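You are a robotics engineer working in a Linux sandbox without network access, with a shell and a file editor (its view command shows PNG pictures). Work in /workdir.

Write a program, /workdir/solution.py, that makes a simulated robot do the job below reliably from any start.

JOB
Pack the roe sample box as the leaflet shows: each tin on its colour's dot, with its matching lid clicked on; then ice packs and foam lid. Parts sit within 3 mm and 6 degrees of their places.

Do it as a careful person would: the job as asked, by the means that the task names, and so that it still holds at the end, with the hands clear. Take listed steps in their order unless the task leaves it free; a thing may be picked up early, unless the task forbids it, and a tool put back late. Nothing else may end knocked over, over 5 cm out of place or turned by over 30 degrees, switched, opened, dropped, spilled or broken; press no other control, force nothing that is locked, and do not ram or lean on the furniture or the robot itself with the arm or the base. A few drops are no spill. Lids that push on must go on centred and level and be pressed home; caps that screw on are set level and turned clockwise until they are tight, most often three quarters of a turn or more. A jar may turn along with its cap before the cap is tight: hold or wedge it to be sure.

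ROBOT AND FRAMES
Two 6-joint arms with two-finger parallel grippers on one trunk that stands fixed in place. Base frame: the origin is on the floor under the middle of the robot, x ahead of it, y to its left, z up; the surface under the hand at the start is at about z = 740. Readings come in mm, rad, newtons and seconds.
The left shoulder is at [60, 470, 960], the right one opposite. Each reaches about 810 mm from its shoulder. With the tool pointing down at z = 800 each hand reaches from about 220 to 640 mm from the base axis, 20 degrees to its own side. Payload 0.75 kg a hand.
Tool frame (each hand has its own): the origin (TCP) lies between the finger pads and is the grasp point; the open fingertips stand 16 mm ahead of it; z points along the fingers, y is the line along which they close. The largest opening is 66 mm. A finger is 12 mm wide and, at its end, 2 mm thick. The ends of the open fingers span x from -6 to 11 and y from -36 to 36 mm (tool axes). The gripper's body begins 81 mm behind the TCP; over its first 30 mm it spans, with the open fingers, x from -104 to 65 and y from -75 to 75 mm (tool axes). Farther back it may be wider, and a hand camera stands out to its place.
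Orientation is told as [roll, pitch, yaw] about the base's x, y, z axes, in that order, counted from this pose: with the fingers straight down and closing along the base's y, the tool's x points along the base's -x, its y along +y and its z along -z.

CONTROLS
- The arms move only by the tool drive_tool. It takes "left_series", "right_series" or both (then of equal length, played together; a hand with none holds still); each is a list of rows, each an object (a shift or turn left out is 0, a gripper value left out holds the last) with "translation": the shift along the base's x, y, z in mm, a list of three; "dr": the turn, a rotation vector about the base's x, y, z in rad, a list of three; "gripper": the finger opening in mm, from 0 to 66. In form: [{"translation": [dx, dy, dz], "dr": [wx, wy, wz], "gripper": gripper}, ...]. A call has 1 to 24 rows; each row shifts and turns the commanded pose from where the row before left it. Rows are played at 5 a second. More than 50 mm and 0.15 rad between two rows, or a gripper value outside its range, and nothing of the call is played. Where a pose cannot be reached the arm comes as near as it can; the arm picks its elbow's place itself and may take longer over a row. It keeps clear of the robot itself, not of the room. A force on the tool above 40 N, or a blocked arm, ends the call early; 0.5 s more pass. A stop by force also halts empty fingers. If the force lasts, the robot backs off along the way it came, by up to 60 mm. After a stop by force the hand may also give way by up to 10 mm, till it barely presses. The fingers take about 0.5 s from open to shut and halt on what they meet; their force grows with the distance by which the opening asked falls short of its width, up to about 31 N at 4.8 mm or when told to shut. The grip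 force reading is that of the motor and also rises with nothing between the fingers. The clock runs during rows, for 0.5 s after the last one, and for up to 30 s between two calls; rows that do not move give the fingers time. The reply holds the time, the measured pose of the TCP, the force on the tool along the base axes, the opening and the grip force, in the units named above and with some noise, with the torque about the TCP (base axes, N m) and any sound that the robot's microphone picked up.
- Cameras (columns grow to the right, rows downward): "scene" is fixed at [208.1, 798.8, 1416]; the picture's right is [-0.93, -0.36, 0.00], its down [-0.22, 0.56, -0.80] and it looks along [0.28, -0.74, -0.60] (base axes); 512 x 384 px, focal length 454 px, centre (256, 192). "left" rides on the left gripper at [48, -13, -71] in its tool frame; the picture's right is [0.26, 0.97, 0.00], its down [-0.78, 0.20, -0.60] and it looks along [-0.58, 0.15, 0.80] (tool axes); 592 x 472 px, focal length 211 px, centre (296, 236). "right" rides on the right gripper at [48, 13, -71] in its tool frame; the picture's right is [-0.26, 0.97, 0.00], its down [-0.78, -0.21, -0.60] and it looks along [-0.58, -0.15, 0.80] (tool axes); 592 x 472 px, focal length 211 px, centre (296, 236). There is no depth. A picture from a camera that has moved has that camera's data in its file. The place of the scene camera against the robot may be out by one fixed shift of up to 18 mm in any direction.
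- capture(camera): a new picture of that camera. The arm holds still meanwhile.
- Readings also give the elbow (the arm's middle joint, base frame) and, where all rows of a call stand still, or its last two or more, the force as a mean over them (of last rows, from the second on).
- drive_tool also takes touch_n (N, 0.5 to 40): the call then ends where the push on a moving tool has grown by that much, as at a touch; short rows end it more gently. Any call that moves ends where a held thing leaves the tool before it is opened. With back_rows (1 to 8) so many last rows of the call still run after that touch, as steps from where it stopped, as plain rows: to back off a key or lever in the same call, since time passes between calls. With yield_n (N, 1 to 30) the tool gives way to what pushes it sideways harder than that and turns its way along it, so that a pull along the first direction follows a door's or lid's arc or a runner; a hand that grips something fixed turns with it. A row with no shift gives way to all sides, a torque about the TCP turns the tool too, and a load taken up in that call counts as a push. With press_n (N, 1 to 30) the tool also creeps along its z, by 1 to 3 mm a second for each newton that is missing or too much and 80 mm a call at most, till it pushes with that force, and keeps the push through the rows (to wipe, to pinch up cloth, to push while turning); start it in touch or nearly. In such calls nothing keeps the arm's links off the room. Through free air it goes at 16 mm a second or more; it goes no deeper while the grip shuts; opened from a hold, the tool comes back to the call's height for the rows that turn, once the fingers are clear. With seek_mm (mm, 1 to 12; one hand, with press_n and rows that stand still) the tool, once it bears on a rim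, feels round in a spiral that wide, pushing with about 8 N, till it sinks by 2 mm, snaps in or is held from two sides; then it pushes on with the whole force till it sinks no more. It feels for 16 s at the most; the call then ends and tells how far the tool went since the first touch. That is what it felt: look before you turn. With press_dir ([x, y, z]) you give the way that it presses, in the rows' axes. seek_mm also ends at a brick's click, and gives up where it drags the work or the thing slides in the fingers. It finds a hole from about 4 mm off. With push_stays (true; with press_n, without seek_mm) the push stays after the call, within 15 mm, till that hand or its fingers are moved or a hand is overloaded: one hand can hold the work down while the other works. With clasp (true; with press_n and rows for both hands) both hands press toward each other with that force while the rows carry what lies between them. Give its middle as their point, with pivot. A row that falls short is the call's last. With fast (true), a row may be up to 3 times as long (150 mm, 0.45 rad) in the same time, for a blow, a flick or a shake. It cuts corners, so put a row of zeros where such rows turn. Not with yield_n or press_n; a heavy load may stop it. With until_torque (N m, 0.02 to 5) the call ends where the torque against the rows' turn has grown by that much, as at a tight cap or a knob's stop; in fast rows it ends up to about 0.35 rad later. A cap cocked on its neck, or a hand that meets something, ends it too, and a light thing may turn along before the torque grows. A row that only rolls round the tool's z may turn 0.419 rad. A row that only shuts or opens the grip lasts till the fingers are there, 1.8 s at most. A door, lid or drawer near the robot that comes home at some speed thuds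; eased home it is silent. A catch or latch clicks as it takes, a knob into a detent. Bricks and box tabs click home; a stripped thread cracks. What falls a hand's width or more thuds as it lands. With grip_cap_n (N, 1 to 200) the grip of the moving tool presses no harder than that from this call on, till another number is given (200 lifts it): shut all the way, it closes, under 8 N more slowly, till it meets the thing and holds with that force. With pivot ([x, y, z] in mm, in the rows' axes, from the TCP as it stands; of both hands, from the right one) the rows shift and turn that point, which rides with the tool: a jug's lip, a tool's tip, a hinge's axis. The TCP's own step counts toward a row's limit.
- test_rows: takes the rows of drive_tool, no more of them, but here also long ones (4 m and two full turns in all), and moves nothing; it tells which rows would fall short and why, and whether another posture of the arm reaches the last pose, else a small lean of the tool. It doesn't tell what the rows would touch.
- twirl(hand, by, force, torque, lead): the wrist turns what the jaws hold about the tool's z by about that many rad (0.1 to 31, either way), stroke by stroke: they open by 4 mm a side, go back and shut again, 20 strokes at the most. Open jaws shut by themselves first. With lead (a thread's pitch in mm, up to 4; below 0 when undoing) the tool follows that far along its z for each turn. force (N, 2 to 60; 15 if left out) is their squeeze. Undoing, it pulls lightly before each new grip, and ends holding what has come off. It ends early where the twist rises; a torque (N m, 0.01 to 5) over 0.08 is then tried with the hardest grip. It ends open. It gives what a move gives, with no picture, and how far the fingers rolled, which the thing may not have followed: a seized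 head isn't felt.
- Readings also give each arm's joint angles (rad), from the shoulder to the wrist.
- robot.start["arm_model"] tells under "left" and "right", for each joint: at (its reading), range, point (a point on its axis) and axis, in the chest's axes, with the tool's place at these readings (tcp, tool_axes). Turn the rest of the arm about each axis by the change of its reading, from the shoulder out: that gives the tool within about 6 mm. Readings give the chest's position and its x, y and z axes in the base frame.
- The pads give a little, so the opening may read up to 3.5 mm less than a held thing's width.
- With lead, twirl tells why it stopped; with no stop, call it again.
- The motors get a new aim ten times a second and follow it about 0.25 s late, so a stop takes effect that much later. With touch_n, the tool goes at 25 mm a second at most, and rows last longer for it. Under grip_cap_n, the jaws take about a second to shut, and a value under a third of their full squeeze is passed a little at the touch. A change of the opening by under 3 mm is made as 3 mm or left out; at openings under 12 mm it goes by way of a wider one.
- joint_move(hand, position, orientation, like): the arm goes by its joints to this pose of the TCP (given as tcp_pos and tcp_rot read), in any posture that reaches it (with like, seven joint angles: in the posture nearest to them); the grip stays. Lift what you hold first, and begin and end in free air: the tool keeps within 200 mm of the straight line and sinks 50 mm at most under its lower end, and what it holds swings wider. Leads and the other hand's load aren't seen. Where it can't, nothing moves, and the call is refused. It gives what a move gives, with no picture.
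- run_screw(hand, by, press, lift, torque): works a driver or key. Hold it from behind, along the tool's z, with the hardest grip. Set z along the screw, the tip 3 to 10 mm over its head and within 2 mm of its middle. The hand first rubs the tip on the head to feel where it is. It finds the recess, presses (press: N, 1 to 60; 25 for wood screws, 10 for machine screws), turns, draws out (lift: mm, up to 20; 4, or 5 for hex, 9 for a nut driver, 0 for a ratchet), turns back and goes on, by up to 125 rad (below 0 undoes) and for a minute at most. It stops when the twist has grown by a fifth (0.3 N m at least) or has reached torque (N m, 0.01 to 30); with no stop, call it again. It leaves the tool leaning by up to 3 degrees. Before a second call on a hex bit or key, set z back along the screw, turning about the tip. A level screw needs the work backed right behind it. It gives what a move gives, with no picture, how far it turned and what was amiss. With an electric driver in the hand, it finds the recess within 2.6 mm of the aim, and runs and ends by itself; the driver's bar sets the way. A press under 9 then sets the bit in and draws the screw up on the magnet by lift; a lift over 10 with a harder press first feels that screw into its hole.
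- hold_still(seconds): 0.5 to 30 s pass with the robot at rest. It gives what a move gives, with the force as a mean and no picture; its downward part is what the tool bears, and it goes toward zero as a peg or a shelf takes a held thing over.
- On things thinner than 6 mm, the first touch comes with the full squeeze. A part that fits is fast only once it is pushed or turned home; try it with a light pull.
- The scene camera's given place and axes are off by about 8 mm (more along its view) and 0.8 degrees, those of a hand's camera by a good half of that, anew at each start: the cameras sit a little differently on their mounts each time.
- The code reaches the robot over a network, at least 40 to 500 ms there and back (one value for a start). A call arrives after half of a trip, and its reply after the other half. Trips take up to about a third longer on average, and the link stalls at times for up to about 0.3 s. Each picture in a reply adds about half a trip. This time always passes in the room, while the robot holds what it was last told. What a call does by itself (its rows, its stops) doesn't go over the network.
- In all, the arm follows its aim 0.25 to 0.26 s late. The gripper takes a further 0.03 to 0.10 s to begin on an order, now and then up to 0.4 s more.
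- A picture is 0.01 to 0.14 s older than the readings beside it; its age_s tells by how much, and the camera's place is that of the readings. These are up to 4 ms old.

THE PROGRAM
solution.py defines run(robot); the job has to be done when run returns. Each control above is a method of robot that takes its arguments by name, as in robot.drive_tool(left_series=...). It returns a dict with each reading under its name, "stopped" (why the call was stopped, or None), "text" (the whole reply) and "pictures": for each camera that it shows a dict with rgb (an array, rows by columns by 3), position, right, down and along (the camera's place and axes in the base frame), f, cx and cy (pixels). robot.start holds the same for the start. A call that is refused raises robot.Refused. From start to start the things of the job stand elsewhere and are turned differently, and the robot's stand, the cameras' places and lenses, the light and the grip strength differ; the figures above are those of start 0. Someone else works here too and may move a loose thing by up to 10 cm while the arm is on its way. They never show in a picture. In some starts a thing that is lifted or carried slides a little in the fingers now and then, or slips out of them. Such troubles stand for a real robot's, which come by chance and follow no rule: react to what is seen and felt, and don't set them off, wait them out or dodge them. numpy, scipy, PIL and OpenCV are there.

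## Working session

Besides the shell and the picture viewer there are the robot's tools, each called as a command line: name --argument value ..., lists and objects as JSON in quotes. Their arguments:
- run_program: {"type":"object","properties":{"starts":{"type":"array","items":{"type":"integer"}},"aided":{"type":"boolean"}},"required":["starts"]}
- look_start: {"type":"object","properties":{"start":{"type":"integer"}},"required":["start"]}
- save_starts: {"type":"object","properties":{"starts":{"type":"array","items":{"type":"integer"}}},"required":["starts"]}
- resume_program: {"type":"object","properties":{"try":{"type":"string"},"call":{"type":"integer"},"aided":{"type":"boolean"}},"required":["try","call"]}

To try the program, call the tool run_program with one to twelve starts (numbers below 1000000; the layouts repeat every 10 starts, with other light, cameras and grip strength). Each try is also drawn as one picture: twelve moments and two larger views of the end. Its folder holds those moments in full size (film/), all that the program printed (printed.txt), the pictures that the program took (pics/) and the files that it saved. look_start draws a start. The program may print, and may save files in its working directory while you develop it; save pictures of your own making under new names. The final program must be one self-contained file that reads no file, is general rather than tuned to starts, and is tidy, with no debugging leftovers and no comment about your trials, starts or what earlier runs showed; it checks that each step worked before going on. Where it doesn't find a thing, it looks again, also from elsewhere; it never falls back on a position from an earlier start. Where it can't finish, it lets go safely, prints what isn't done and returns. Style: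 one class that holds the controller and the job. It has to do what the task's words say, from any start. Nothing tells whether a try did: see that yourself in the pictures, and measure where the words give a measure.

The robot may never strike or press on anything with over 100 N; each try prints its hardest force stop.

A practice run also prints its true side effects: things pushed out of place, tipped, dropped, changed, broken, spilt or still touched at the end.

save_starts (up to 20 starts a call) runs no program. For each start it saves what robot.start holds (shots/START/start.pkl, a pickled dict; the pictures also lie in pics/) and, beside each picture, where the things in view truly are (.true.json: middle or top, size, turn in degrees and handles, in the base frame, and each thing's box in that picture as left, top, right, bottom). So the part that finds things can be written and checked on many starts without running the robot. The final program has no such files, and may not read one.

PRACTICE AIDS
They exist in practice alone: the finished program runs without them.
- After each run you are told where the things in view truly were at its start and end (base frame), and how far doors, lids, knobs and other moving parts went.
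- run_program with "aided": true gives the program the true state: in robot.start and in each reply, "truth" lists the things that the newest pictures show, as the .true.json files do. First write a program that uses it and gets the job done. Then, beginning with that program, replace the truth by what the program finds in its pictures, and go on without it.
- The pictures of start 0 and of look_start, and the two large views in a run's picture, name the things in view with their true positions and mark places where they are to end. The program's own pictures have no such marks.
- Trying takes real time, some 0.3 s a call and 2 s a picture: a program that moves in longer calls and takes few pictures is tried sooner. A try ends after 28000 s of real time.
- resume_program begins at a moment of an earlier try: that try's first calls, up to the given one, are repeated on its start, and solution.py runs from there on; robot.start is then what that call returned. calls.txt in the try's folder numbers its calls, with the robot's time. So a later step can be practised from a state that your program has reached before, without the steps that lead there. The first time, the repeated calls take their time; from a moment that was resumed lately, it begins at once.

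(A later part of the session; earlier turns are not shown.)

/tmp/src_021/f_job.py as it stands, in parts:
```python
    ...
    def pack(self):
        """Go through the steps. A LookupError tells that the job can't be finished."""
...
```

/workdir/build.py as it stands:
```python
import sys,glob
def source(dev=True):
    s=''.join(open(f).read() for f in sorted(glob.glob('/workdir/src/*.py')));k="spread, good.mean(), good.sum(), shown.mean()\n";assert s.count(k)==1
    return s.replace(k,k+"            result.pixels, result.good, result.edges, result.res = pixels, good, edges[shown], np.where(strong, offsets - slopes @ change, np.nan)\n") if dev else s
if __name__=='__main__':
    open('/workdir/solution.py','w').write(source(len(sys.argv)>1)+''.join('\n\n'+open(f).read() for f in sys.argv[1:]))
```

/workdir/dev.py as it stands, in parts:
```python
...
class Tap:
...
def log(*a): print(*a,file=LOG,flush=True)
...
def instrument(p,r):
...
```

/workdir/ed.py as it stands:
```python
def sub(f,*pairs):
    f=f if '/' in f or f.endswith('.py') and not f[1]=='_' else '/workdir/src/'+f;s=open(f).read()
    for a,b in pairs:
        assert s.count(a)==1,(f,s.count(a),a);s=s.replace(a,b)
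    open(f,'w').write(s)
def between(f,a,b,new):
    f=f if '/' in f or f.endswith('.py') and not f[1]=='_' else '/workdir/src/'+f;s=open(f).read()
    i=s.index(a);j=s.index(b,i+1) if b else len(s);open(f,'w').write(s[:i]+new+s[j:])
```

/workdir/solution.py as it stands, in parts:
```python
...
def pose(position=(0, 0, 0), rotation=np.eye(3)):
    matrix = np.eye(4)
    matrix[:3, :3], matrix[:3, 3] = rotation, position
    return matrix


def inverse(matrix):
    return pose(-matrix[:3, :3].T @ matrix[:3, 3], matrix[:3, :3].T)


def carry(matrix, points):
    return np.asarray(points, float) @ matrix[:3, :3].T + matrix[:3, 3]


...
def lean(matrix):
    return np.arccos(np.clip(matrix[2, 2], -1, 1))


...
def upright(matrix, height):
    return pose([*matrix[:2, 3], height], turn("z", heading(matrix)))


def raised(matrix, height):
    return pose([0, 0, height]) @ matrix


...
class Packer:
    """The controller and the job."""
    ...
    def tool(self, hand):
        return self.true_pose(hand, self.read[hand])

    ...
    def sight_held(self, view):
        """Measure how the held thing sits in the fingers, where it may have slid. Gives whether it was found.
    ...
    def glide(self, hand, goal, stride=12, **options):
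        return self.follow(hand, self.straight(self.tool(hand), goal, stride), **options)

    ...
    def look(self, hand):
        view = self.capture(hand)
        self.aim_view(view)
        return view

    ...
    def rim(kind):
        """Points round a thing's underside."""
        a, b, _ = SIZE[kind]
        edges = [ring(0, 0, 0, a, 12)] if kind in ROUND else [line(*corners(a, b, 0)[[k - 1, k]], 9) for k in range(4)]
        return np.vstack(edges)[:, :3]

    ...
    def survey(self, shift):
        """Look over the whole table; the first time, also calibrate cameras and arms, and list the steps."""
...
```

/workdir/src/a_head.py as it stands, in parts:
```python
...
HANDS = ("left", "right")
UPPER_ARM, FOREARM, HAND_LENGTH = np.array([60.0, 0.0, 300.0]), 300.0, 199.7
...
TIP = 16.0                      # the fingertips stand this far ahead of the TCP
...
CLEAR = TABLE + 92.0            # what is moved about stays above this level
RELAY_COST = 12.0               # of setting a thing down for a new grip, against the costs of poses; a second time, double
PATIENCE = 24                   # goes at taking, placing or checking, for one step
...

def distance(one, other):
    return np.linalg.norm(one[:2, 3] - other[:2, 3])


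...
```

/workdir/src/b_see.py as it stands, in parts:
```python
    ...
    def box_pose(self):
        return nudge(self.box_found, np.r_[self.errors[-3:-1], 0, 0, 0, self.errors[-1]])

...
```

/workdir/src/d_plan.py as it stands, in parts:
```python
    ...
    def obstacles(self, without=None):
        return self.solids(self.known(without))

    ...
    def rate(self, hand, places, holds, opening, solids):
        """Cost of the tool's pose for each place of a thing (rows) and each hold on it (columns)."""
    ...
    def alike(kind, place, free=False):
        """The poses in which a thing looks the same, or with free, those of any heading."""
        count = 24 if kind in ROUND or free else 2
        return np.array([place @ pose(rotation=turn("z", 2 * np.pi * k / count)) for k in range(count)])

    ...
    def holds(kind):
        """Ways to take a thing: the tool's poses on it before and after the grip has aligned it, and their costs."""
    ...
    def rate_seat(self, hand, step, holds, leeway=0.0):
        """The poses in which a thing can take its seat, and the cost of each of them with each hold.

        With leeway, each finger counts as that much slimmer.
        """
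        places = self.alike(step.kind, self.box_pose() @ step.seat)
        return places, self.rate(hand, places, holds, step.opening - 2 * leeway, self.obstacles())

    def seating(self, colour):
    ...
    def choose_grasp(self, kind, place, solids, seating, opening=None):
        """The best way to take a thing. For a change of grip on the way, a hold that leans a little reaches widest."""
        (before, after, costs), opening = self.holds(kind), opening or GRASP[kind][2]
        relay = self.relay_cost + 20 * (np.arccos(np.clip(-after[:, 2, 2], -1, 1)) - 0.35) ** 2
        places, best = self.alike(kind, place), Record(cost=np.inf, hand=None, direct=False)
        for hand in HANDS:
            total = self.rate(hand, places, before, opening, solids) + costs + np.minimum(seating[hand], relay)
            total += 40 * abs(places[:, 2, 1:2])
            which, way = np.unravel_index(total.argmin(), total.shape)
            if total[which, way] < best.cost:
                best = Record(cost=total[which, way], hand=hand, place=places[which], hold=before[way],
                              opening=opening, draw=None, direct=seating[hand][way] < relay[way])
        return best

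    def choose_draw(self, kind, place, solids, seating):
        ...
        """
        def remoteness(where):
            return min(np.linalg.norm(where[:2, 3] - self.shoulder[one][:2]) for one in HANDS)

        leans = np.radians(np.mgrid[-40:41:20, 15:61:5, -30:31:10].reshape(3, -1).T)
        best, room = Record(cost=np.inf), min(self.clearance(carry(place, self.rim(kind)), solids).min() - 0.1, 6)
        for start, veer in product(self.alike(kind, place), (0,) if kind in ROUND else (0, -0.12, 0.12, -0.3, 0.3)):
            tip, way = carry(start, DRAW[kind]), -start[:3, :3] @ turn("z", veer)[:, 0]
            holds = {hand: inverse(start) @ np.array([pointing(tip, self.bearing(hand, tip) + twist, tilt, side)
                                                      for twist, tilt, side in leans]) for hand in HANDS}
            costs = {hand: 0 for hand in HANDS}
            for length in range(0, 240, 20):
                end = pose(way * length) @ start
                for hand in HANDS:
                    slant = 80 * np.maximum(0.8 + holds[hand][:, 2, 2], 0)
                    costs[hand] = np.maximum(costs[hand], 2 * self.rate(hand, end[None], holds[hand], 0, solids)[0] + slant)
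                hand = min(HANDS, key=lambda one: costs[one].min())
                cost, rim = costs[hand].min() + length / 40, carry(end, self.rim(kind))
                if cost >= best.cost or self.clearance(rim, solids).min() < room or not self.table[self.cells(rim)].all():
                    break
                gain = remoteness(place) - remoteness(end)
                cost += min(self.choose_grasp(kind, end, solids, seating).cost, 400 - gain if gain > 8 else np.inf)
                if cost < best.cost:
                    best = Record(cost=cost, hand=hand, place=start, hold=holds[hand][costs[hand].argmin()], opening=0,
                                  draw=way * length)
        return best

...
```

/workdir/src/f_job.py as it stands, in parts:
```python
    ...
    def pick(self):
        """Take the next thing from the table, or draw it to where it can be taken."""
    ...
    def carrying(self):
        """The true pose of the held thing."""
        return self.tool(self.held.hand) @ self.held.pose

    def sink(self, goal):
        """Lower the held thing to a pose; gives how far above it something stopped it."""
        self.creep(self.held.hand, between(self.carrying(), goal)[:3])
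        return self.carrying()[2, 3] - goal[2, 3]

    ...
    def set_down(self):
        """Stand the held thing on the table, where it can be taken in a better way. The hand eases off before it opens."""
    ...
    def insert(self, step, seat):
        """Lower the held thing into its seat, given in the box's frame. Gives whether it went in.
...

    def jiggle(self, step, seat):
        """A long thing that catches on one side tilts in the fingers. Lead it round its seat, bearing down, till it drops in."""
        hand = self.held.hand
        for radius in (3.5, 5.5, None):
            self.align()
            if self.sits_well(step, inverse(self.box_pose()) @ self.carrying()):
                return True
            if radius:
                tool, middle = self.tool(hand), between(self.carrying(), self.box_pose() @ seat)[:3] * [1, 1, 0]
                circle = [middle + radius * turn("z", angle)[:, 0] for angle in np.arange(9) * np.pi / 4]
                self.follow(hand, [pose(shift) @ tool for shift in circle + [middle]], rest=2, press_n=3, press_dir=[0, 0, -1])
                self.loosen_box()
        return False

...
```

```bash
cd /workdir && export OMP_NUM_THREADS=1 && cat ls.py | cut -c1-200; cat x13.py x12.py | cut -c1-220; python3 mock.py 0 10 > /tmp/mock_before.txt; cut -c1-420 /tmp/mock_before.txt
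```

```text
from q6 import *
def state(d,n):
    p=Packer.__new__(Packer);vars(p).update(pickle.load(gzip.open(glob.glob('/workdir/runs/%s*'%d)[0]+'/states/%s.pkl.gz'%n)));p.grid=GRID;return p
def plan(p,name='v/a.png',extra=()):
    im=np.zeros(p.bare.shape+(3,),np.uint8);im[p.table]=(60,60,0);im[p.bare]=(110,110,20);im[p.leaflet>0]=np.c_[0*p.leaflet[p.leaflet>0],0*p.leaflet[p.leaflet>0],80+p.leaflet[p.leaflet>0]*.6]
    im[p.footprint('box',p.box_pose())]=200
    for k,P in p.known()+list(extra): im[p.footprint(k,P)]=(0,200,255)
    cv2.imwrite(name,cv2.resize(im[::-1,::-1],None,fx=1.6,fy=1.6))
def run(robot):
    p=Packer.__new__(Packer);p.robot=robot;s=pickle.load(open('/workdir/runs/044_start75/calls.pkl','rb'))
    p.shoulder={hand: np.add(s["chest position"], s["arm_model"][hand]["point"][1]) for hand in HANDS}
    p.read,p.opening,p.snaps,p.held={}, {},0,None;p.slack={};p.keep_readings(robot.start)
    pl=p.play
    def play(h,rows,**k):
        o=pl(h,rows,**k);print(np.array(p.reply[h+'_joint angles']),p.reply[h+'_tcp_pos'],p.opening[h],o);return o
    p.play=play
    print(robot.start['right_joint angles'])
    try: p.check_wrist('right')
    except RuntimeError as e: print(e)
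def run(robot):
    import traceback,gzip,glob
    d,n,mode=open('/workdir/resume.txt').read().split()
    r=Tap(robot);p=Packer.__new__(Packer);vars(p).update(pickle.load(gzip.open(glob.glob('/workdir/runs/%s*'%d)[0]+'/states/%s.pkl.gz'%n)))
    x,y=np.meshgrid(np.arange(*GRID_X,CELL),np.arange(*GRID_Y,CELL),indexing='ij');p.grid=np.dstack([x,y,0*x]);p.robot=r
    step=min(p.due(),key=lambda s:distance(p.box_pose()@s.seat,p.carrying()));held=p.held;hand=held.hand
    def tell(w):
        T=r.last['truth'];T=T['things'] if isinstance(T,dict) else T;c=(p.box_pose()@step.seat)[:2,3]
        print(r.n,w,[(t['name'][-7:],t['centre'],t['tilt']) for t in T if np.hypot(*(c-t['centre'][:2]))<30 and 'tin' in t['name']],p.snaps,p.reply[hand+'_wrist_force'],p.reply['stopped'])
    def see():
        try: ok=p.align()
        except RuntimeError: ok='no'
        q=inverse(p.box_pose()@step.seat)@p.carrying();tell('%s %s lean %.0f'%(ok,q[:3,3].round(1),np.degrees(lean(q))))
    see()
    for radius in (0,2,3.5):
        tool, middle = p.tool(hand), between(p.carrying(), p.box_pose() @ step.seat)[:3] * [1, 1, 0]
        circle = [middle + radius * turn("z", angle)[:, 0] for angle in np.arange(9) * np.pi / 4]
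        p.follow(hand, [pose(shift) @ tool for shift in circle + [middle]], rest=2, press_n=3, press_dir=[0, 0, -1])
        p.loosen_box();see()
    p.glide(hand,raised(p.tool(hand),30),stride=8,rest=1);see()
0 ok box [ 490. -301.] 10s |Tyr0/1 |Tbr20/2 ! |Tor25/4 |Tbr40/5 ! |Tyr45/6 |Tol15/13 sd |Tor0/1 |Lbr20/3 |Lor15/3 |Lyr50/7 |Lyl25/13 sd |Lyr0/2 |Lol30/16 sd |Lor0/2 ! ! |Lbl35/16 sd |Lbr0/2 |Pr0/3 |Pr0/3 ! |Cr5/1
1 ok box [ 495. -153.] 14s |Tyr20/2 |Tbr40/4 |Tol45/9 |Tyl20/13 sd |Tyr0/1 |Tol15/13 sd |Tor15/2 |Tbl15/14 sd |Tbr15/2 ! ! |Lyr0/2 |Lor10/2 |Lol40/7 |Lyl15/13 sd |Lyr5/2 |Lbl15/14 sd |Lbr5/2 |Lbl40/18 sd |Lbr10/2 |Pl25/11 |Pr30/14 |Cr10/1
2 FAIL none was found within reach [('tin', [161.0, 170.0])] box [ 543. -298.] 16s |Tbr0/1 |Tyr20/2 |Tor40/5 |Tbl25/14 sd |Tbr10/2 |Tor36/12 DRAW80 |Tor25/4 SURVEY SURVEY
3 FAIL none was found within reach [('lid', [143.0, 208.0])] box [ 491. -251.] 13s |Tbr25/2 |Tyr20/2 |Tbr35/4 |Tol20/13 sd |Tor0/1 |Tol15/13 sd |Tor15/2 |Tyl30/14 sd |Tyr0/1 |Lyr5/2 |Lor0/2 |Lbr35/5 |Lyr15/5 |Lbl20/13 sd |Lbr0/2 SURVEY SURVEY
4 ok box [ 495. -197.] 20s |Tyr20/2 |Tbr20/5 |Tbr35/6 |Tol25/13 sd |Tor10/2 |Tol15/13 sd |Tor15/2 |Tyl40/18 sd |Tyr0/1 |Lor5/2 |Lbr35/4 ! |Lyr45/6 |Lbl20/13 sd |Lbr5/2 |Lyl15/13 sd |Lyr0/2 |Lol35/16 sd |Lor15/2 |Pr5/3 |Pr38/30 DRAW219 |Pr22/18 |Cr5/1
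5 ok box [ 535. -192.] 19s |Tor15/2 |Tor30/5 |Tbl15/13 sd |Tbr20/2 |Tbl15/13 sd |Tbr15/2 |Tyl25/13 sd |Tyr20/2 |Tyl45/20 sd |Tyr20/2 |Lyr15/2 |Lor10/2 |Lyr0/2 |Lbr45/5 |Lbl20/13 sd |Lbr10/2 |Lol35/16 sd |Lor25/2 |Pr0/3 |Pr25/5 |Cr15/2
6 ok box [ 545. -102.] 13s |Tyr10/2 |Tbr15/2 |Tbr35/3 |Tol40/7 |Tol40/10 sd |Tor20/3 |Tyl15/13 sd |Tyr20/2 |Lol30/6 |Lol45/7 |Lyl20/13 sd |Lyr10/2 |Lbl15/13 sd |Lbr15/2 |Lyl15/13 sd |Lyr20/2 |Lbl15/14 sd |Lbr30/3 ! |Pr5/4 |Pl25/9 |Cr35/3
7 ok box [499.  -7.] 6s |Tol10/2 |Tbl20/3 |Tol25/3 |Tbl35/3 |Tyl45/7 ! |Tyl15/13 sd |Tyr10/2 ! |Lol15/2 |Lbl20/3 |Lbl35/4 |Lol20/4 |Lyl45/6 |Lyl30/7 |Pr10/3 |Pl15/3 |Cr40/4 !
8 FAIL none was found within reach [('lid', [142.0, 166.0])] box [ 500. -195.] 17s |Tor10/2 |Tor25/3 ! |Tbr50/7 ! |Tyl20/13 sd |Tyr0/1 |Tyl20/13 sd |Tyr5/1 |Tbl15/13 sd |Tbr10/2 |Lbr5/2 |Lyr35/6 |Lol15/13 sd |Lor5/2 |Lyl15/13 sd |Lyr5/2 |Lbl30/14 sd |Lbr10/2 SURVEY SURVEY
Trying again at step 2: it did not go in
Trying again at step 4: it did not go in
Trying again at step 11: it did not go in
Trying again at step 11: it did not go in
Trying again at step 14: it did not go in
Trying again at step 8: it did not go in
Trying again at step 12: it did not go in
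Trying again at step 1: it did not go in
Trying again at step 1: it did not go in
Trying again at step 6: it did not go in
Trying again at step 6: it did not go in
Trying again at step 5: it did not go in
Trying again at step 6: it did not go in
Trying again at step 15: it did not go in
Trying again at step 2: it did not go in
Trying again at step 3: it did not go in
9 ok box [ 545. -102.] 21s |Tor20/3 ! ! |Tbr35/4 |Tol40/7 |Tbl15/13 sd |Tbr15/2 |Tyl25/14 sd |Tyr5/2 |Tyl15/14 sd |Tyr20/2 |Lyr25/2 |Lol40/6 |Lol35/6 |Lbl20/13 sd |Lbr15/2 |Lbl25/13 sd |Lbr30/3 |Lyl40/17 sd |Lyr10/2 |Pr10/3 |Pr20/13 sd |Pl25/9 |Cr30/4
```

```bash
cd /workdir && cat > /tmp/e.py <<'E'
from ed import sub
sub('a_head.py',
 ('''RELAY_COST = 12.0 ''','''SLANT_COST = 50.0               # for each rad that a hand with a lid leans more than it has to
RELAY_COST = 12.0 '''),
 ('''def distance(one, other):''','''def slant(tools):
    """How far tools lean from straight down."""
    return np.arccos(np.clip(-tools[..., 2, 2], -1, 1))


def distance(one, other):'''))
sub('d_plan.py',
 ('''        With leeway, each finger counts as that much slimmer.
        """
        places = self.alike(step.kind, self.box_pose() @ step.seat)
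        return places, self.rate(hand, places, holds, step.opening - 2 * leeway, self.obstacles())
''','''        With leeway, each finger counts as that much slimmer. A hand that leans far tends to cock a lid.
        """
        places = self.alike(step.kind, self.box_pose() @ step.seat)
        costs = self.rate(hand, places, holds, step.opening - 2 * leeway, self.obstacles())
        needed = max((self.remoteness(places[0]) - 570) / (HAND_LENGTH + TIP), 0.4)
        return places, costs + SLANT_COST * (step.kind == "lid") * np.maximum(slant(holds) - needed, 0)

    def remoteness(self, place):
        return min(np.linalg.norm(place[:2, 3] - self.shoulder[hand][:2]) for hand in HANDS)
'''),
 ('''20 * (np.arccos(np.clip(-after[:, 2, 2], -1, 1)) - 0.35) ** 2''','''20 * (slant(after) - 0.35) ** 2'''),
 ('''        def remoteness(where):
            return min(np.linalg.norm(where[:2, 3] - self.shoulder[one][:2]) for one in HANDS)

''',''),
 ('gain = remoteness(place) - remoteness(end)','gain = self.remoteness(place) - self.remoteness(end)'),
 ('''                    slant = 80 * np.maximum(0.8 + holds[hand][:, 2, 2], 0)
                    costs[hand] = np.maximum(costs[hand], 2 * self.rate(hand, end[None], holds[hand], 0, solids)[0] + slant)
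''','''                    doubt = 80 * np.maximum(0.8 + holds[hand][:, 2, 2], 0)
                    costs[hand] = np.maximum(costs[hand], 2 * self.rate(hand, end[None], holds[hand], 0, solids)[0] + doubt)
'''))
E
PYTHONPATH=/workdir:$PYTHONPATH python3 /tmp/e.py && head -20 q6.py | cut -c1-200 && export OMP_NUM_THREADS=1 && python3 mock.py 0 10 | grep -v ^Trying | sed 's/ |T[^L]*|L/ L/' | cut -c1-300; cut -c1-200 x4b.py; cut -c1-220 slip.py | head -40
```

```text
import gzip,os
from t5 import *
x,y=np.meshgrid(np.arange(*GRID_X,CELL),np.arange(*GRID_Y,CELL),indexing='ij');GRID=np.dstack([x,y,0*x])
NM={'tin':'roe tin','lid':'tin lid','pack':'pack',FLAT:'pack','cover':'box lid'}
def mid(kind,P): return carry(P,[0,0,22 if kind=='cover' else SIZE[kind][2]/2])
def load(f):
    d,lost,TR=pickle.load(gzip.open(f));p=Packer.__new__(Packer);vars(p).update(d);p.grid=GRID;p.lost=lost
    for v in lost.views: v.rgb=v.rgb.astype(np.float32);p.prepare(v)
    K=[mid(k,P) for k,P in p.known() if k==lost.kind];C=[t for t in TR[-50:] if NM[lost.kind] in t['name'] and (lost.colour or '') in t['name'] and all(np.linalg.norm(k-t['centre'])>17 for k in K)]
    return p,lost,C[-1] if C else None
def files(args):
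    out=[]
    for a in args:
        r,_,n=a.partition(':');out+=sorted(glob.glob('/workdir/runs/%s*/lost_%s.pkl.gz'%(r,n or '*')),key=lambda f:(f.split('/')[3],int(f.split('_')[-1][:-7])))
    return out
def name(f): return f.split('/')[3]+':'+f.split('_')[-1][:-7]
def one(f):
    p,lost,t=load(f);t0=time.time();m,P,lost.kind=p.spot_lost(lost,vars(lost).get('centre',lost.pose[:3,3]));c=mid(lost.kind,P)
    e=np.linalg.norm(c-t['centre']) if t else -1;a=np.degrees(lean(P))-t['tilt'] if t else 0
    return '%s %s %s v%d tilt %s d %.0f %s e %.0f a %.0f m %.0f %s %.0fs'%(name(f),lost.kind,lost.colour,len(lost.views),t and t['tilt'],np.linalg.norm(lost.pose[:2,3]-t['centre'][:2]) if t else -1,'o
0 ok box [ 490. -301.] 20s Lbr20/3 |Lor15/3 |Lyl15/13 sd |Lyr0/2 |Lyl25/13 sd |Lyr5/2 |Lol30/16 sd |Lor0/2 |Lbl35/16 sd |Lbr5/2 |Pr0/3 |Pr0/3 |Cr5/1
1 ok box [ 495. -153.] 17s Lyr0/2 |Lor10/2 |Lol25/13 sd |Lor20/2 |Lyl15/13 sd |Lyr5/2 ! |Lbl15/14 sd |Lbr5/2 |Lbl40/18 sd |Lbr10/2 |Pl25/11 |Pr30/14 |Cr10/1
2 FAIL none was found within reach [('tin', [161.0, 170.0])] box [ 543. -298.] 14s |Tbr0/1 |Tyr20/2 |Tor40/5 |Tbl25/14 sd |Tbr10/2 |Tor36/12 DRAW80 |Tor25/4 SURVEY SURVEY
3 FAIL none was found within reach [('lid', [143.0, 208.0])] box [ 491. -251.] 25s Lyr5/2 |Lor0/2 |Lyr15/5 |Lbr30/12 |Lbl20/13 sd |Lbr0/2 SURVEY SURVEY
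4 ok box [ 495. -197.] 30s Lor5/2 |Lbr30/11 ! |Lbl20/13 sd |Lbr5/2 |Lyl15/13 sd |Lyr0/2 |Lyl15/13 sd |Lyr5/2 |Lol35/16 sd |Lor15/2 |Pr5/3 ! |Pr38/30 DRAW219 |Pr22/18 |Cr5/1
5 ok box [ 535. -192.] 16s Lyr15/2 |Lor10/2 |Lyr0/2 |Lbl20/13 sd |Lbr10/2 |Lbl15/13 sd |Lbr20/2 |Lol35/16 sd |Lor20/3 |Pr0/3 |Pr25/5 |Cr15/2
6 ok box [ 545. -102.] 14s Lol25/9 |Lyl20/13 sd |Lyr10/2 |Lbl15/13 sd |Lbr15/2 |Lyl15/13 sd |Lyr20/2 |Lbl15/14 sd |Lbr20/3 ! ! |Lol40/17 |Pr5/4 |Pl25/9 |Cr35/3
7 ok box [499.  -7.] 11s Lol15/2 |Lbl20/3 |Lol20/4 |Lbl25/9 |Lyl25/12 sd |Lyr15/2 |Lyl15/13 sd |Lyr20/2 |Pr10/3 |Pl15/3 |Cr40/4
8 FAIL none was found within reach [('lid', [142.0, 166.0])] box [ 500. -195.] 21s Lbr5/2 |Lol15/13 sd |Lor5/2 |Lyl15/13 sd |Lyr5/2 |Lyl15/13 sd |Lyr5/2 ! |Lbl30/14 sd |Lbr10/2 SURVEY SURVEY
9 ok box [ 545. -102.] 28s Lyr20/2 |Lol25/10 |Lbl20/13 sd |Lbr15/2 |Lbl25/14 sd |Lbr20/3 |Lol30/14 sd |Lor30/5 |Lyl40/17 sd |Lyr20/2 |Pr10/3 |Pr20/13 sd |Pl25/9 |Cr30/4
def snapshot(p,name):
    import types,gzip
    pickle.dump({k:v for k,v in vars(p).items() if k not in('robot','reply','grid') and not isinstance(v,types.FunctionType)},gzip.open(name+'.pkl.gz','wb',1))
def inject(p,r,chance,far=520,once=False):
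    """practice only: open the fingers somewhere on the way"""
    rng=np.random.default_rng(int(abs(r.start['pictures']['scene']['position'][0])*1000)+SEED);st={'left':None,'n':0,'done':set()}
    tk=p.take
    def take(hand,thing,*a,**k):
        st['left']=None;o=tk(hand,thing,*a,**k)
        key=sum(s.done for s in p.steps)
        if rng.random()<chance[thing.kind] and not(once and key in st['done']): st['left']=rng.uniform(-30,110)
        return o
    p.take=take
    class Slippy:
        Refused=r.Refused;start=r.start
        def __getattr__(s,n): return getattr(r,n)
        def drive_tool(s,**k):
            if p.held is None or st['left'] is None or len(k)>1: return r.drive_tool(**k)
            key,=k;rows=k[key]
            at=p.carrying()[:3,3]
            for i,row in enumerate(rows):
                at=at+row.get('translation',[0,0,0]);q=abs(carry(inverse(p.box_pose()),at)[:2])-[163,93]
                if q.max()<(80 if p.held.kind=='cover' else 25): st['left']-=np.linalg.norm(row.get('translation',[0,0,0]))
                if st['left']<0 and len(rows)>3 and i>2:
                    st['left']=None;st['done'].add(sum(s.done for s in p.steps))
                    rows=rows[:i]+[{**row,'gripper':min(66.,p.opening[p.held.hand]+14)}]+rows[i+1:i+2]
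                    r.drive_tool(**{key:rows});rep=r.drive_tool(**{key:[{'gripper':0.},{}]})
                    log(r.n,'INJECT',p.held.kind,p.held.colour,'lift/row',i)
                    st['n']+=1
                    return {**rep,'stopped':'the held thing left the tool'}
            return r.drive_tool(**k)
    p.robot=Slippy();return st
SEED=0
```

```bash
cd /workdir && cat > /tmp/e.py <<'E'
from ed import sub
sub('f_job.py',
 ('''    def jiggle(self, step, seat):''','''    def back_off(self):
        """Lift the held lid off its tin. Cocked, it would jam and take the tin along: so level it first, about its top edge."""
        held = self.held
        self.sight_held(self.look(held.hand))
        place = upright(self.carrying(), carry(self.carrying(), self.rim("lid"))[:, 2].max())
        for height in (0, 25):
            self.glide(held.hand, raised(place, height) @ inverse(held.pose), stride=4, rest=1)

    def jiggle(self, step, seat):'''))
E
PYTHONPATH=/workdir:$PYTHONPATH python3 /tmp/e.py
cat > x14.py <<'E'
def run(robot):
    import traceback
    r=Tap(robot);p=Packer(r);instrument(p,r)
    try:
        p.survey(0);k=int(np.argmax([p.remoteness(p.box_pose()@s.seat) for s in p.steps[:6]]));tin,lid=p.steps[k],p.steps[k+6]
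        p.steps=[tin];p.pack();p.steps=[tin,lid]
        h0=Packer.holds
        def holds(kind):
            b,a,c=h0(kind);return b,a,c+(0 if kind!='lid' else 3*abs(slant(b)-.76))
        p.holds=holds;globals()['SLANT_COST']=0
        rs=p.rate_seat
        def rate_seat(hand,step,H,leeway=0):
            pl,c=rs(hand,step,H,leeway);return pl,c+np.where(slant(H)<.65,99,0)
        p.rate_seat=rate_seat
        for _ in range(4):
            p.pick()
            if p.held is None: continue
            places,costs=p.rate_seat(p.held.hand,lid,inverse(p.held.pose)[None])
            if costs.min()<40: break
            p.set_down()
        hand=p.held.hand;seat0=inverse(p.box_pose())@places[costs.argmin()]
        def tz():
            T=r.last['truth'];T=T['things'] if isinstance(T,dict) else T;c=(p.box_pose()@tin.seat)[:2,3]
            C=[t for t in T if 'roe tin' in t['name'] and np.hypot(*(c-t['centre'][:2]))<70];L=[t for t in T if 'tin lid' in t['name'] and np.hypot(*(c-t['centre'][:2]))<40]
            return (C[0]['centre'][2],C[0]['tilt']) if C else (0,0),(L[0]['centre'][2],L[0]['tilt']) if L else None
        def es(step,inside):
            for _ in range(3):
                if p.sink(inside)<3: break
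            return False
        p.enter_seat=es
        print('lean',np.degrees(slant(inverse(p.held.pose))).round())
        for n,(dx,dy) in enumerate([(1.7,0),(1.7,0),(-1.7,0),(-1.7,0),(2.6,0),(2.6,0),(-2.6,0),(-2.6,0),(0,2),(0,2),(1,0),(1,0),(-1,0),(-1,0)]):
            p.insert(lid,seat0@pose([dx,dy,0]));p.sight_held(p.look(hand));t0=tz();l0=np.degrees(lean(p.carrying()))
            mode='level' if n%2==0 else 'plain'
            if mode=='level': p.back_off()
            else: p.glide(hand,raised(p.tool(hand),25),stride=20,rest=1)
            p.look(hand);t1=tz();msg=''
            if t1[0][0]>774:
                p.glide(hand,raised(p.tool(hand),-22),stride=4,rest=1);p.back_off();p.look(hand);msg='again %s'%(tz(),)
            print(r.n,mode,dx,dy,'lean %.0f'%l0,t0,'->',t1,msg,'snaps',p.snaps)
            if tz()[0][0]>774 or p.snaps: break
    except Exception as e: log(traceback.format_exc());print(r.n,repr(e))
E
python3 build.py dev.py x14.py; python3 -c "import ast;ast.parse(open('solution.py').read())"
```

```text
(no output)
```

run_program --starts '[41,45,46,48]' --aided true

```text
start 41: the program ran to its end; ended at 392 s after 322 calls; force stops 0; side effects: rb lid1 is still touched; picture: runs/054_start41/film.png
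truly, at the start (base frame, mm): orange roe tin middle [572.0, 336.0, 757.0], turned 36.0 degrees; orange roe tin middle [504.0, 60.0, 757.0], turned 20.0 degrees; black roe tin middle [404.0, 102.0, 757.0], turned 63.0 degrees; black roe tin middle [649.0, 134.0, 757.0], turned 110.0 degrees; yellow roe tin middle [462.0, 242.0, 757.0], turned 40.0 degrees; yellow roe tin middle [296.0, -46.0, 757.0], turned -145.0 degrees; small ice pack middle [323.0, -147.0, 760.0], turned -169.0 degrees; small ice pack middle [317.0, -228.0, 760.0], turned -26.0 degrees; foam box lid middle [447.0, -585.0, 762.0], turned 19.0 degrees; orange tin lid middle [274.0, 302.0, 746.0], turned 173.0 degrees; orange tin lid middle [727.0, 253.0, 746.0], turned -35.0 degrees; black tin lid middle [312.0, 210.0, 746.0], turned 11.0 degrees; black tin lid middle [301.0, 88.0, 746.0], turned -60.0 degrees; yellow tin lid middle [477.0, 371.0, 746.0], turned 169.0 degrees; yellow tin lid middle [546.0, 170.0, 746.0], turned 146.0 degrees; foam sample box middle [495.0, -150.0, 771.0], turned -90.0 degrees
truly, at the end (base frame, mm): orange roe tin middle [529.0, -78.0, 771.0], turned 84.0 degrees; black roe tin middle [404.0, 102.0, 757.0], turned 63.0 degrees; black roe tin middle [649.0, 134.0, 757.0], turned 110.0 degrees; yellow roe tin middle [296.0, -46.0, 757.0], turned -145.0 degrees; small ice pack middle [323.0, -147.0, 760.0], turned -169.0 degrees; small ice pack middle [317.0, -228.0, 760.0], turned -26.0 degrees; foam box lid middle [447.0, -585.0, 762.0], turned 19.0 degrees; orange tin lid middle [514.0, -71.0, 849.0], turned -60.0 degrees; black tin lid middle [312.0, 210.0, 746.0], turned 11.0 degrees; black tin lid middle [301.0, 88.0, 746.0], turned -60.0 degrees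; yellow tin lid middle [477.0, 371.0, 746.0], turned 169.0 degrees; yellow tin lid middle [546.0, 170.0, 746.0], turned 146.0 degrees; foam sample box middle [493.0, -148.0, 771.0], turned -90.0 degrees; leaflet middle [772.0, -207.0, 873.0], turned -82.0 degrees
lean 40.0
136 level 1.7 0 lean 6 ((771.0, 0), (787.0, 6)) -> ((771.0, 0), (807.0, 2))  snaps 0
152 plain 1.7 0 lean 1 ((771.0, 0), (788.0, 0)) -> ((771.0, 0), (806.0, 1))  snaps 0
170 level -1.7 0 lean 7 ((771.0, 0), (790.0, 8)) -> ((771.0, 0), (805.0, 1))  snaps 0
186 plain -1.7 0 lean 10 ((771.0, 0), (789.0, 10)) -> ((771.0, 0), (801.0, 9))  snaps 0
199 level 2.6 0 lean 0 ((771.0, 0), (816.0, 0)) -> ((771.0, 0), (861.0, 3))  snaps 0
210 plain 2.6 0 lean 0 ((771.0, 0), (809.0, 1)) -> ((771.0, 0), (835.0, 2))  snaps 0
225 level -2.6 0 lean 0 ((771.0, 0), (824.0, 0)) -> ((771.0, 0), (827.0, 1))  snaps 0
236 plain -2.6 0 lean 1 ((771.0, 0), (802.0, 1)) -> ((771.0, 0), (834.0, 1))  snaps 0
249 level 0 2 lean 1 ((771.0, 0), (815.0, 0)) -> ((771.0, 0), (868.0, 3))  snaps 0
268 plain 0 2 lean 4 ((771.0, 0), (793.0, 5)) -> ((771.0, 0), (817.0, 5))  snaps 0
281 level 1 0 lean 1 ((771.0, 0), (832.0, 2)) -> ((771.0, 0), (868.0, 2))  snaps 0
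292 plain 1 0 lean 0 ((771.0, 0), (817.0, 1)) -> ((771.0, 0), (839.0, 1))  snaps 0
305 level -1 0 lean 1 ((771.0, 0), (806.0, 1)) -> ((771.0, 0), (845.0, 2))  snaps 0
322 plain -1 0 lean 2 ((771.0, 0), (823.0, 2)) -> ((771.0, 0), (849.0, 2))  snaps 0

start 45: the program ran to its end; ended at 329 s after 258 calls; force stops 0; side effects: rb box is still touched; rb lid0 is still touched; picture: runs/054_start45/film.png
truly, at the start (base frame, mm): orange roe tin middle [554.0, 190.0, 757.0], turned -128.0 degrees; orange roe tin middle [552.0, 105.0, 757.0], turned 6.0 degrees; black roe tin middle [715.0, 213.0, 757.0], turned 118.0 degrees; black roe tin middle [633.0, 108.0, 757.0], turned -57.0 degrees; yellow roe tin middle [638.0, 297.0, 757.0], turned -99.0 degrees; yellow roe tin middle [553.0, 304.0, 757.0], turned -24.0 degrees; small ice pack middle [318.0, -94.0, 760.0], turned -83.0 degrees; small ice pack middle [397.0, -162.0, 760.0], turned 93.0 degrees; foam box lid middle [510.0, -538.0, 762.0], turned 159.0 degrees; orange tin lid middle [338.0, 179.0, 746.0], turned 107.0 degrees; orange tin lid middle [458.0, 73.0, 746.0], turned -51.0 degrees; black tin lid middle [446.0, 325.0, 746.0], turned 176.0 degrees; black tin lid middle [333.0, 31.0, 746.0], turned -32.0 degrees; yellow tin lid middle [355.0, 309.0, 746.0], turned -107.0 degrees; yellow tin lid middle [443.0, 161.0, 746.0], turned -14.0 degrees; foam sample box middle [545.0, -150.0, 771.0], turned -90.0 degrees
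truly, at the end (base frame, mm): orange roe tin middle [575.0, -83.0, 776.0], turned 180.0 degrees; orange roe tin middle [552.0, 105.0, 757.0], turned 6.0 degrees; black roe tin middle [715.0, 213.0, 757.0], turned 118.0 degrees; black roe tin middle [633.0, 108.0, 757.0], turned -57.0 degrees; yellow roe tin middle [638.0, 297.0, 757.0], turned -99.0 degrees; yellow roe tin middle [553.0, 304.0, 757.0], turned -24.0 degrees; small ice pack middle [318.0, -94.0, 760.0], turned -83.0 degrees; small ice pack middle [397.0, -162.0, 760.0], turned 93.0 degrees; foam box lid middle [510.0, -538.0, 762.0], turned 159.0 degrees; orange tin lid middle [579.0, -83.0, 800.0], turned 67.0 degrees; orange tin lid middle [458.0, 73.0, 746.0], turned -51.0 degrees; black tin lid middle [446.0, 325.0, 746.0], turned 176.0 degrees; black tin lid middle [333.0, 31.0, 746.0], turned -32.0 degrees; yellow tin lid middle [355.0, 309.0, 746.0], turned -107.0 degrees; yellow tin lid middle [443.0, 161.0, 746.0], turned -14.0 degrees; foam sample box middle [542.0, -152.0, 775.0], turned -90.0 degrees
lean 45.0
158 level 1.7 0 lean 1 ((771.0, 0), (787.0, 2)) -> ((771.0, 0), (806.0, 1))  snaps 0
176 plain 1.7 0 lean 5 ((771.0, 0), (786.0, 4)) -> ((771.0, 0), (798.0, 4))  snaps 0
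194 level -1.7 0 lean 1 ((771.0, 0), (788.0, 1)) -> ((771.0, 0), (803.0, 1))  snaps 0
210 plain -1.7 0 lean 1 ((771.0, 0), (788.0, 1)) -> ((771.0, 0), (805.0, 1))  snaps 0
235 level 2.6 0 lean 11 ((771.0, 0), (791.0, 12)) -> ((782.0, 2), (806.0, 6)) again ((771.0, 0), (811.0, 2)) snaps 0
258 plain 2.6 0 lean 2 ((771.0, 2), (792.0, 10)) -> ((776.0, 2), (798.0, 13)) again ((776.0, 2), (800.0, 13)) snaps 0

start 46: the program ran to its end; ended at 431 s after 361 calls; force stops 0; side effects: rb lid0 is still touched; rb lid0 does not stay where it was left; picture: runs/054_start46/film.png
truly, at the start (base frame, mm): orange roe tin middle [352.0, 313.0, 757.0], turned 54.0 degrees; orange roe tin middle [463.0, 479.0, 757.0], turned -164.0 degrees; black roe tin middle [505.0, 383.0, 757.0], turned -14.0 degrees; black roe tin middle [645.0, 216.0, 757.0], turned -13.0 degrees; yellow roe tin middle [617.0, 328.0, 757.0], turned 94.0 degrees; yellow roe tin middle [551.0, 197.0, 757.0], turned -143.0 degrees; small ice pack middle [376.0, -35.0, 760.0], turned 170.0 degrees; small ice pack middle [378.0, -162.0, 760.0], turned -107.0 degrees; foam box lid middle [536.0, -350.0, 762.0], turned 5.0 degrees; orange tin lid middle [397.0, 49.0, 746.0], turned 47.0 degrees; orange tin lid middle [388.0, 156.0, 746.0], turned 31.0 degrees; black tin lid middle [591.0, 417.0, 746.0], turned -34.0 degrees; black tin lid middle [481.0, 294.0, 746.0], turned 150.0 degrees; yellow tin lid middle [344.0, 466.0, 746.0], turned 43.0 degrees; yellow tin lid middle [746.0, 256.0, 746.0], turned -66.0 degrees; foam sample box middle [545.0, -50.0, 771.0], turned -90.0 degrees
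truly, at the end (base frame, mm): orange roe tin middle [352.0, 313.0, 757.0], turned 54.0 degrees; orange roe tin middle [577.0, 23.0, 771.0], turned -163.0 degrees; black roe tin middle [505.0, 383.0, 757.0], turned -14.0 degrees; black roe tin middle [645.0, 216.0, 757.0], turned -13.0 degrees; yellow roe tin middle [617.0, 328.0, 757.0], turned 94.0 degrees; yellow roe tin middle [551.0, 197.0, 757.0], turned -143.0 degrees; small ice pack middle [376.0, -35.0, 760.0], turned 170.0 degrees; small ice pack middle [378.0, -162.0, 760.0], turned -107.0 degrees; foam box lid middle [536.0, -350.0, 762.0], turned 5.0 degrees; orange tin lid middle [562.0, 27.0, 835.0], turned 14.0 degrees; black tin lid middle [591.0, 417.0, 746.0], turned -34.0 degrees; black tin lid middle [481.0, 294.0, 746.0], turned 150.0 degrees; yellow tin lid middle [344.0, 466.0, 746.0], turned 43.0 degrees; yellow tin lid middle [746.0, 256.0, 746.0], turned -66.0 degrees; foam sample box middle [543.0, -48.0, 771.0], turned -90.0 degrees; leaflet middle [829.0, -65.0, 873.0], turned -89.0 degrees
Trying again at step 1: it was not where it had been seen
lean 39.0
150 level 1.7 0 lean 0 ((771.0, 0), (788.0, 1)) -> ((771.0, 0), (807.0, 0))  snaps 0
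166 plain 1.7 0 lean 0 ((771.0, 0), (785.0, 0)) -> ((771.0, 0), (799.0, 1))  snaps 0
185 level -1.7 0 lean 6 ((771.0, 0), (787.0, 7)) -> ((771.0, 0), (806.0, 1))  snaps 0
202 plain -1.7 0 lean 7 ((771.0, 0), (787.0, 7)) -> ((771.0, 0), (798.0, 6))  snaps 0
221 level 2.6 0 lean 1 ((771.0, 0), (790.0, 1)) -> ((771.0, 0), (810.0, 0))  snaps 0
238 plain 2.6 0 lean 11 ((771.0, 0), (788.0, 11)) -> ((771.0, 0), (794.0, 13))  snaps 0
258 level -2.6 0 lean 5 ((771.0, 1), (793.0, 6)) -> ((771.0, 0), (795.0, 2))  snaps 0
276 plain -2.6 0 lean 17 ((771.0, 1), (789.0, 18)) -> ((771.0, 0), (792.0, 18))  snaps 0
296 level 0 2 lean 1 ((771.0, 0), (790.0, 1)) -> ((771.0, 0), (805.0, 0))  snaps 0
313 plain 0 2 lean 5 ((771.0, 0), (789.0, 6)) -> ((771.0, 0), (811.0, 5))  snaps 0
326 level 1 0 lean 1 ((771.0, 0), (806.0, 1)) -> ((771.0, 0), (837.0, 1))  snaps 0
337 plain 1 0 lean 1 ((771.0, 0), (831.0, 2)) -> ((771.0, 0), (847.0, 1))  snaps 0
350 level -1 0 lean 1 ((771.0, 0), (825.0, 1)) -> ((771.0, 0), (814.0, 1))  snaps 0
361 plain -1 0 lean 0 ((771.0, 0), (799.0, 1)) -> ((771.0, 0), (835.0, 2))  snaps 0

start 48: the program ran to its end; ended at 276 s after 197 calls; force stops 0; side effects: rb lid0 is still touched; picture: runs/054_start48/film.png
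truly, at the start (base frame, mm): orange roe tin middle [649.0, 222.0, 757.0], turned 165.0 degrees; orange roe tin middle [421.0, 380.0, 757.0], turned -79.0 degrees; black roe tin middle [771.0, 311.0, 757.0], turned 139.0 degrees; black roe tin middle [516.0, 198.0, 757.0], turned -163.0 degrees; yellow roe tin middle [676.0, 299.0, 757.0], turned 73.0 degrees; yellow roe tin middle [373.0, 301.0, 757.0], turned -89.0 degrees; small ice pack middle [274.0, -95.0, 760.0], turned 88.0 degrees; small ice pack middle [367.0, -79.0, 760.0], turned 93.0 degrees; foam box lid middle [526.0, -467.0, 762.0], turned -84.0 degrees; orange tin lid middle [343.0, 142.0, 746.0], turned 123.0 degrees; orange tin lid middle [511.0, 116.0, 746.0], turned -59.0 degrees; black tin lid middle [295.0, 397.0, 746.0], turned 80.0 degrees; black tin lid middle [291.0, 31.0, 746.0], turned 47.0 degrees; yellow tin lid middle [294.0, 226.0, 746.0], turned -83.0 degrees; yellow tin lid middle [560.0, 276.0, 746.0], turned 179.0 degrees; foam sample box middle [495.0, -100.0, 771.0], turned -90.0 degrees
truly, at the end (base frame, mm): orange roe tin middle [527.0, -28.0, 771.0], turned 139.0 degrees; orange roe tin middle [421.0, 380.0, 757.0], turned -79.0 degrees; black roe tin middle [771.0, 311.0, 757.0], turned 139.0 degrees; black roe tin middle [516.0, 198.0, 757.0], turned -163.0 degrees; yellow roe tin middle [676.0, 299.0, 757.0], turned 73.0 degrees; yellow roe tin middle [373.0, 301.0, 757.0], turned -89.0 degrees; small ice pack middle [274.0, -95.0, 760.0], turned 88.0 degrees; small ice pack middle [367.0, -79.0, 760.0], turned 93.0 degrees; foam box lid middle [526.0, -467.0, 762.0], turned -84.0 degrees; orange tin lid middle [544.0, -41.0, 842.0], turned 90.0 degrees;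 orange tin lid middle [511.0, 116.0, 746.0], turned -59.0 degrees; black tin lid middle [295.0, 397.0, 746.0], turned 80.0 degrees; black tin lid middle [291.0, 31.0, 746.0], turned 47.0 degrees; yellow tin lid middle [294.0, 226.0, 746.0], turned -83.0 degrees; yellow tin lid middle [560.0, 276.0, 746.0], turned 179.0 degrees; foam sample box middle [493.0, -98.0, 771.0], turned -90.0 degrees
lean 40.0
138 level 1.7 0 lean 3 ((771.0, 0), (786.0, 2)) -> ((771.0, 0), (806.0, 1))  snaps 0
155 plain 1.7 0 lean 14 ((771.0, 0), (789.0, 13)) -> ((771.0, 0), (802.0, 12))  snaps 0
173 level -1.7 0 lean 4 ((771.0, 0), (787.0, 5)) -> ((771.0, 0), (809.0, 6))  snaps 0
195 plain -1.7 0 lean 0 ((771.0, 0), (794.0, 1)) -> ((781.0, 5), (804.0, 5)) again ((771.0, 0), None) snaps 0
197 RuntimeError('it does not show in the fingers')
```

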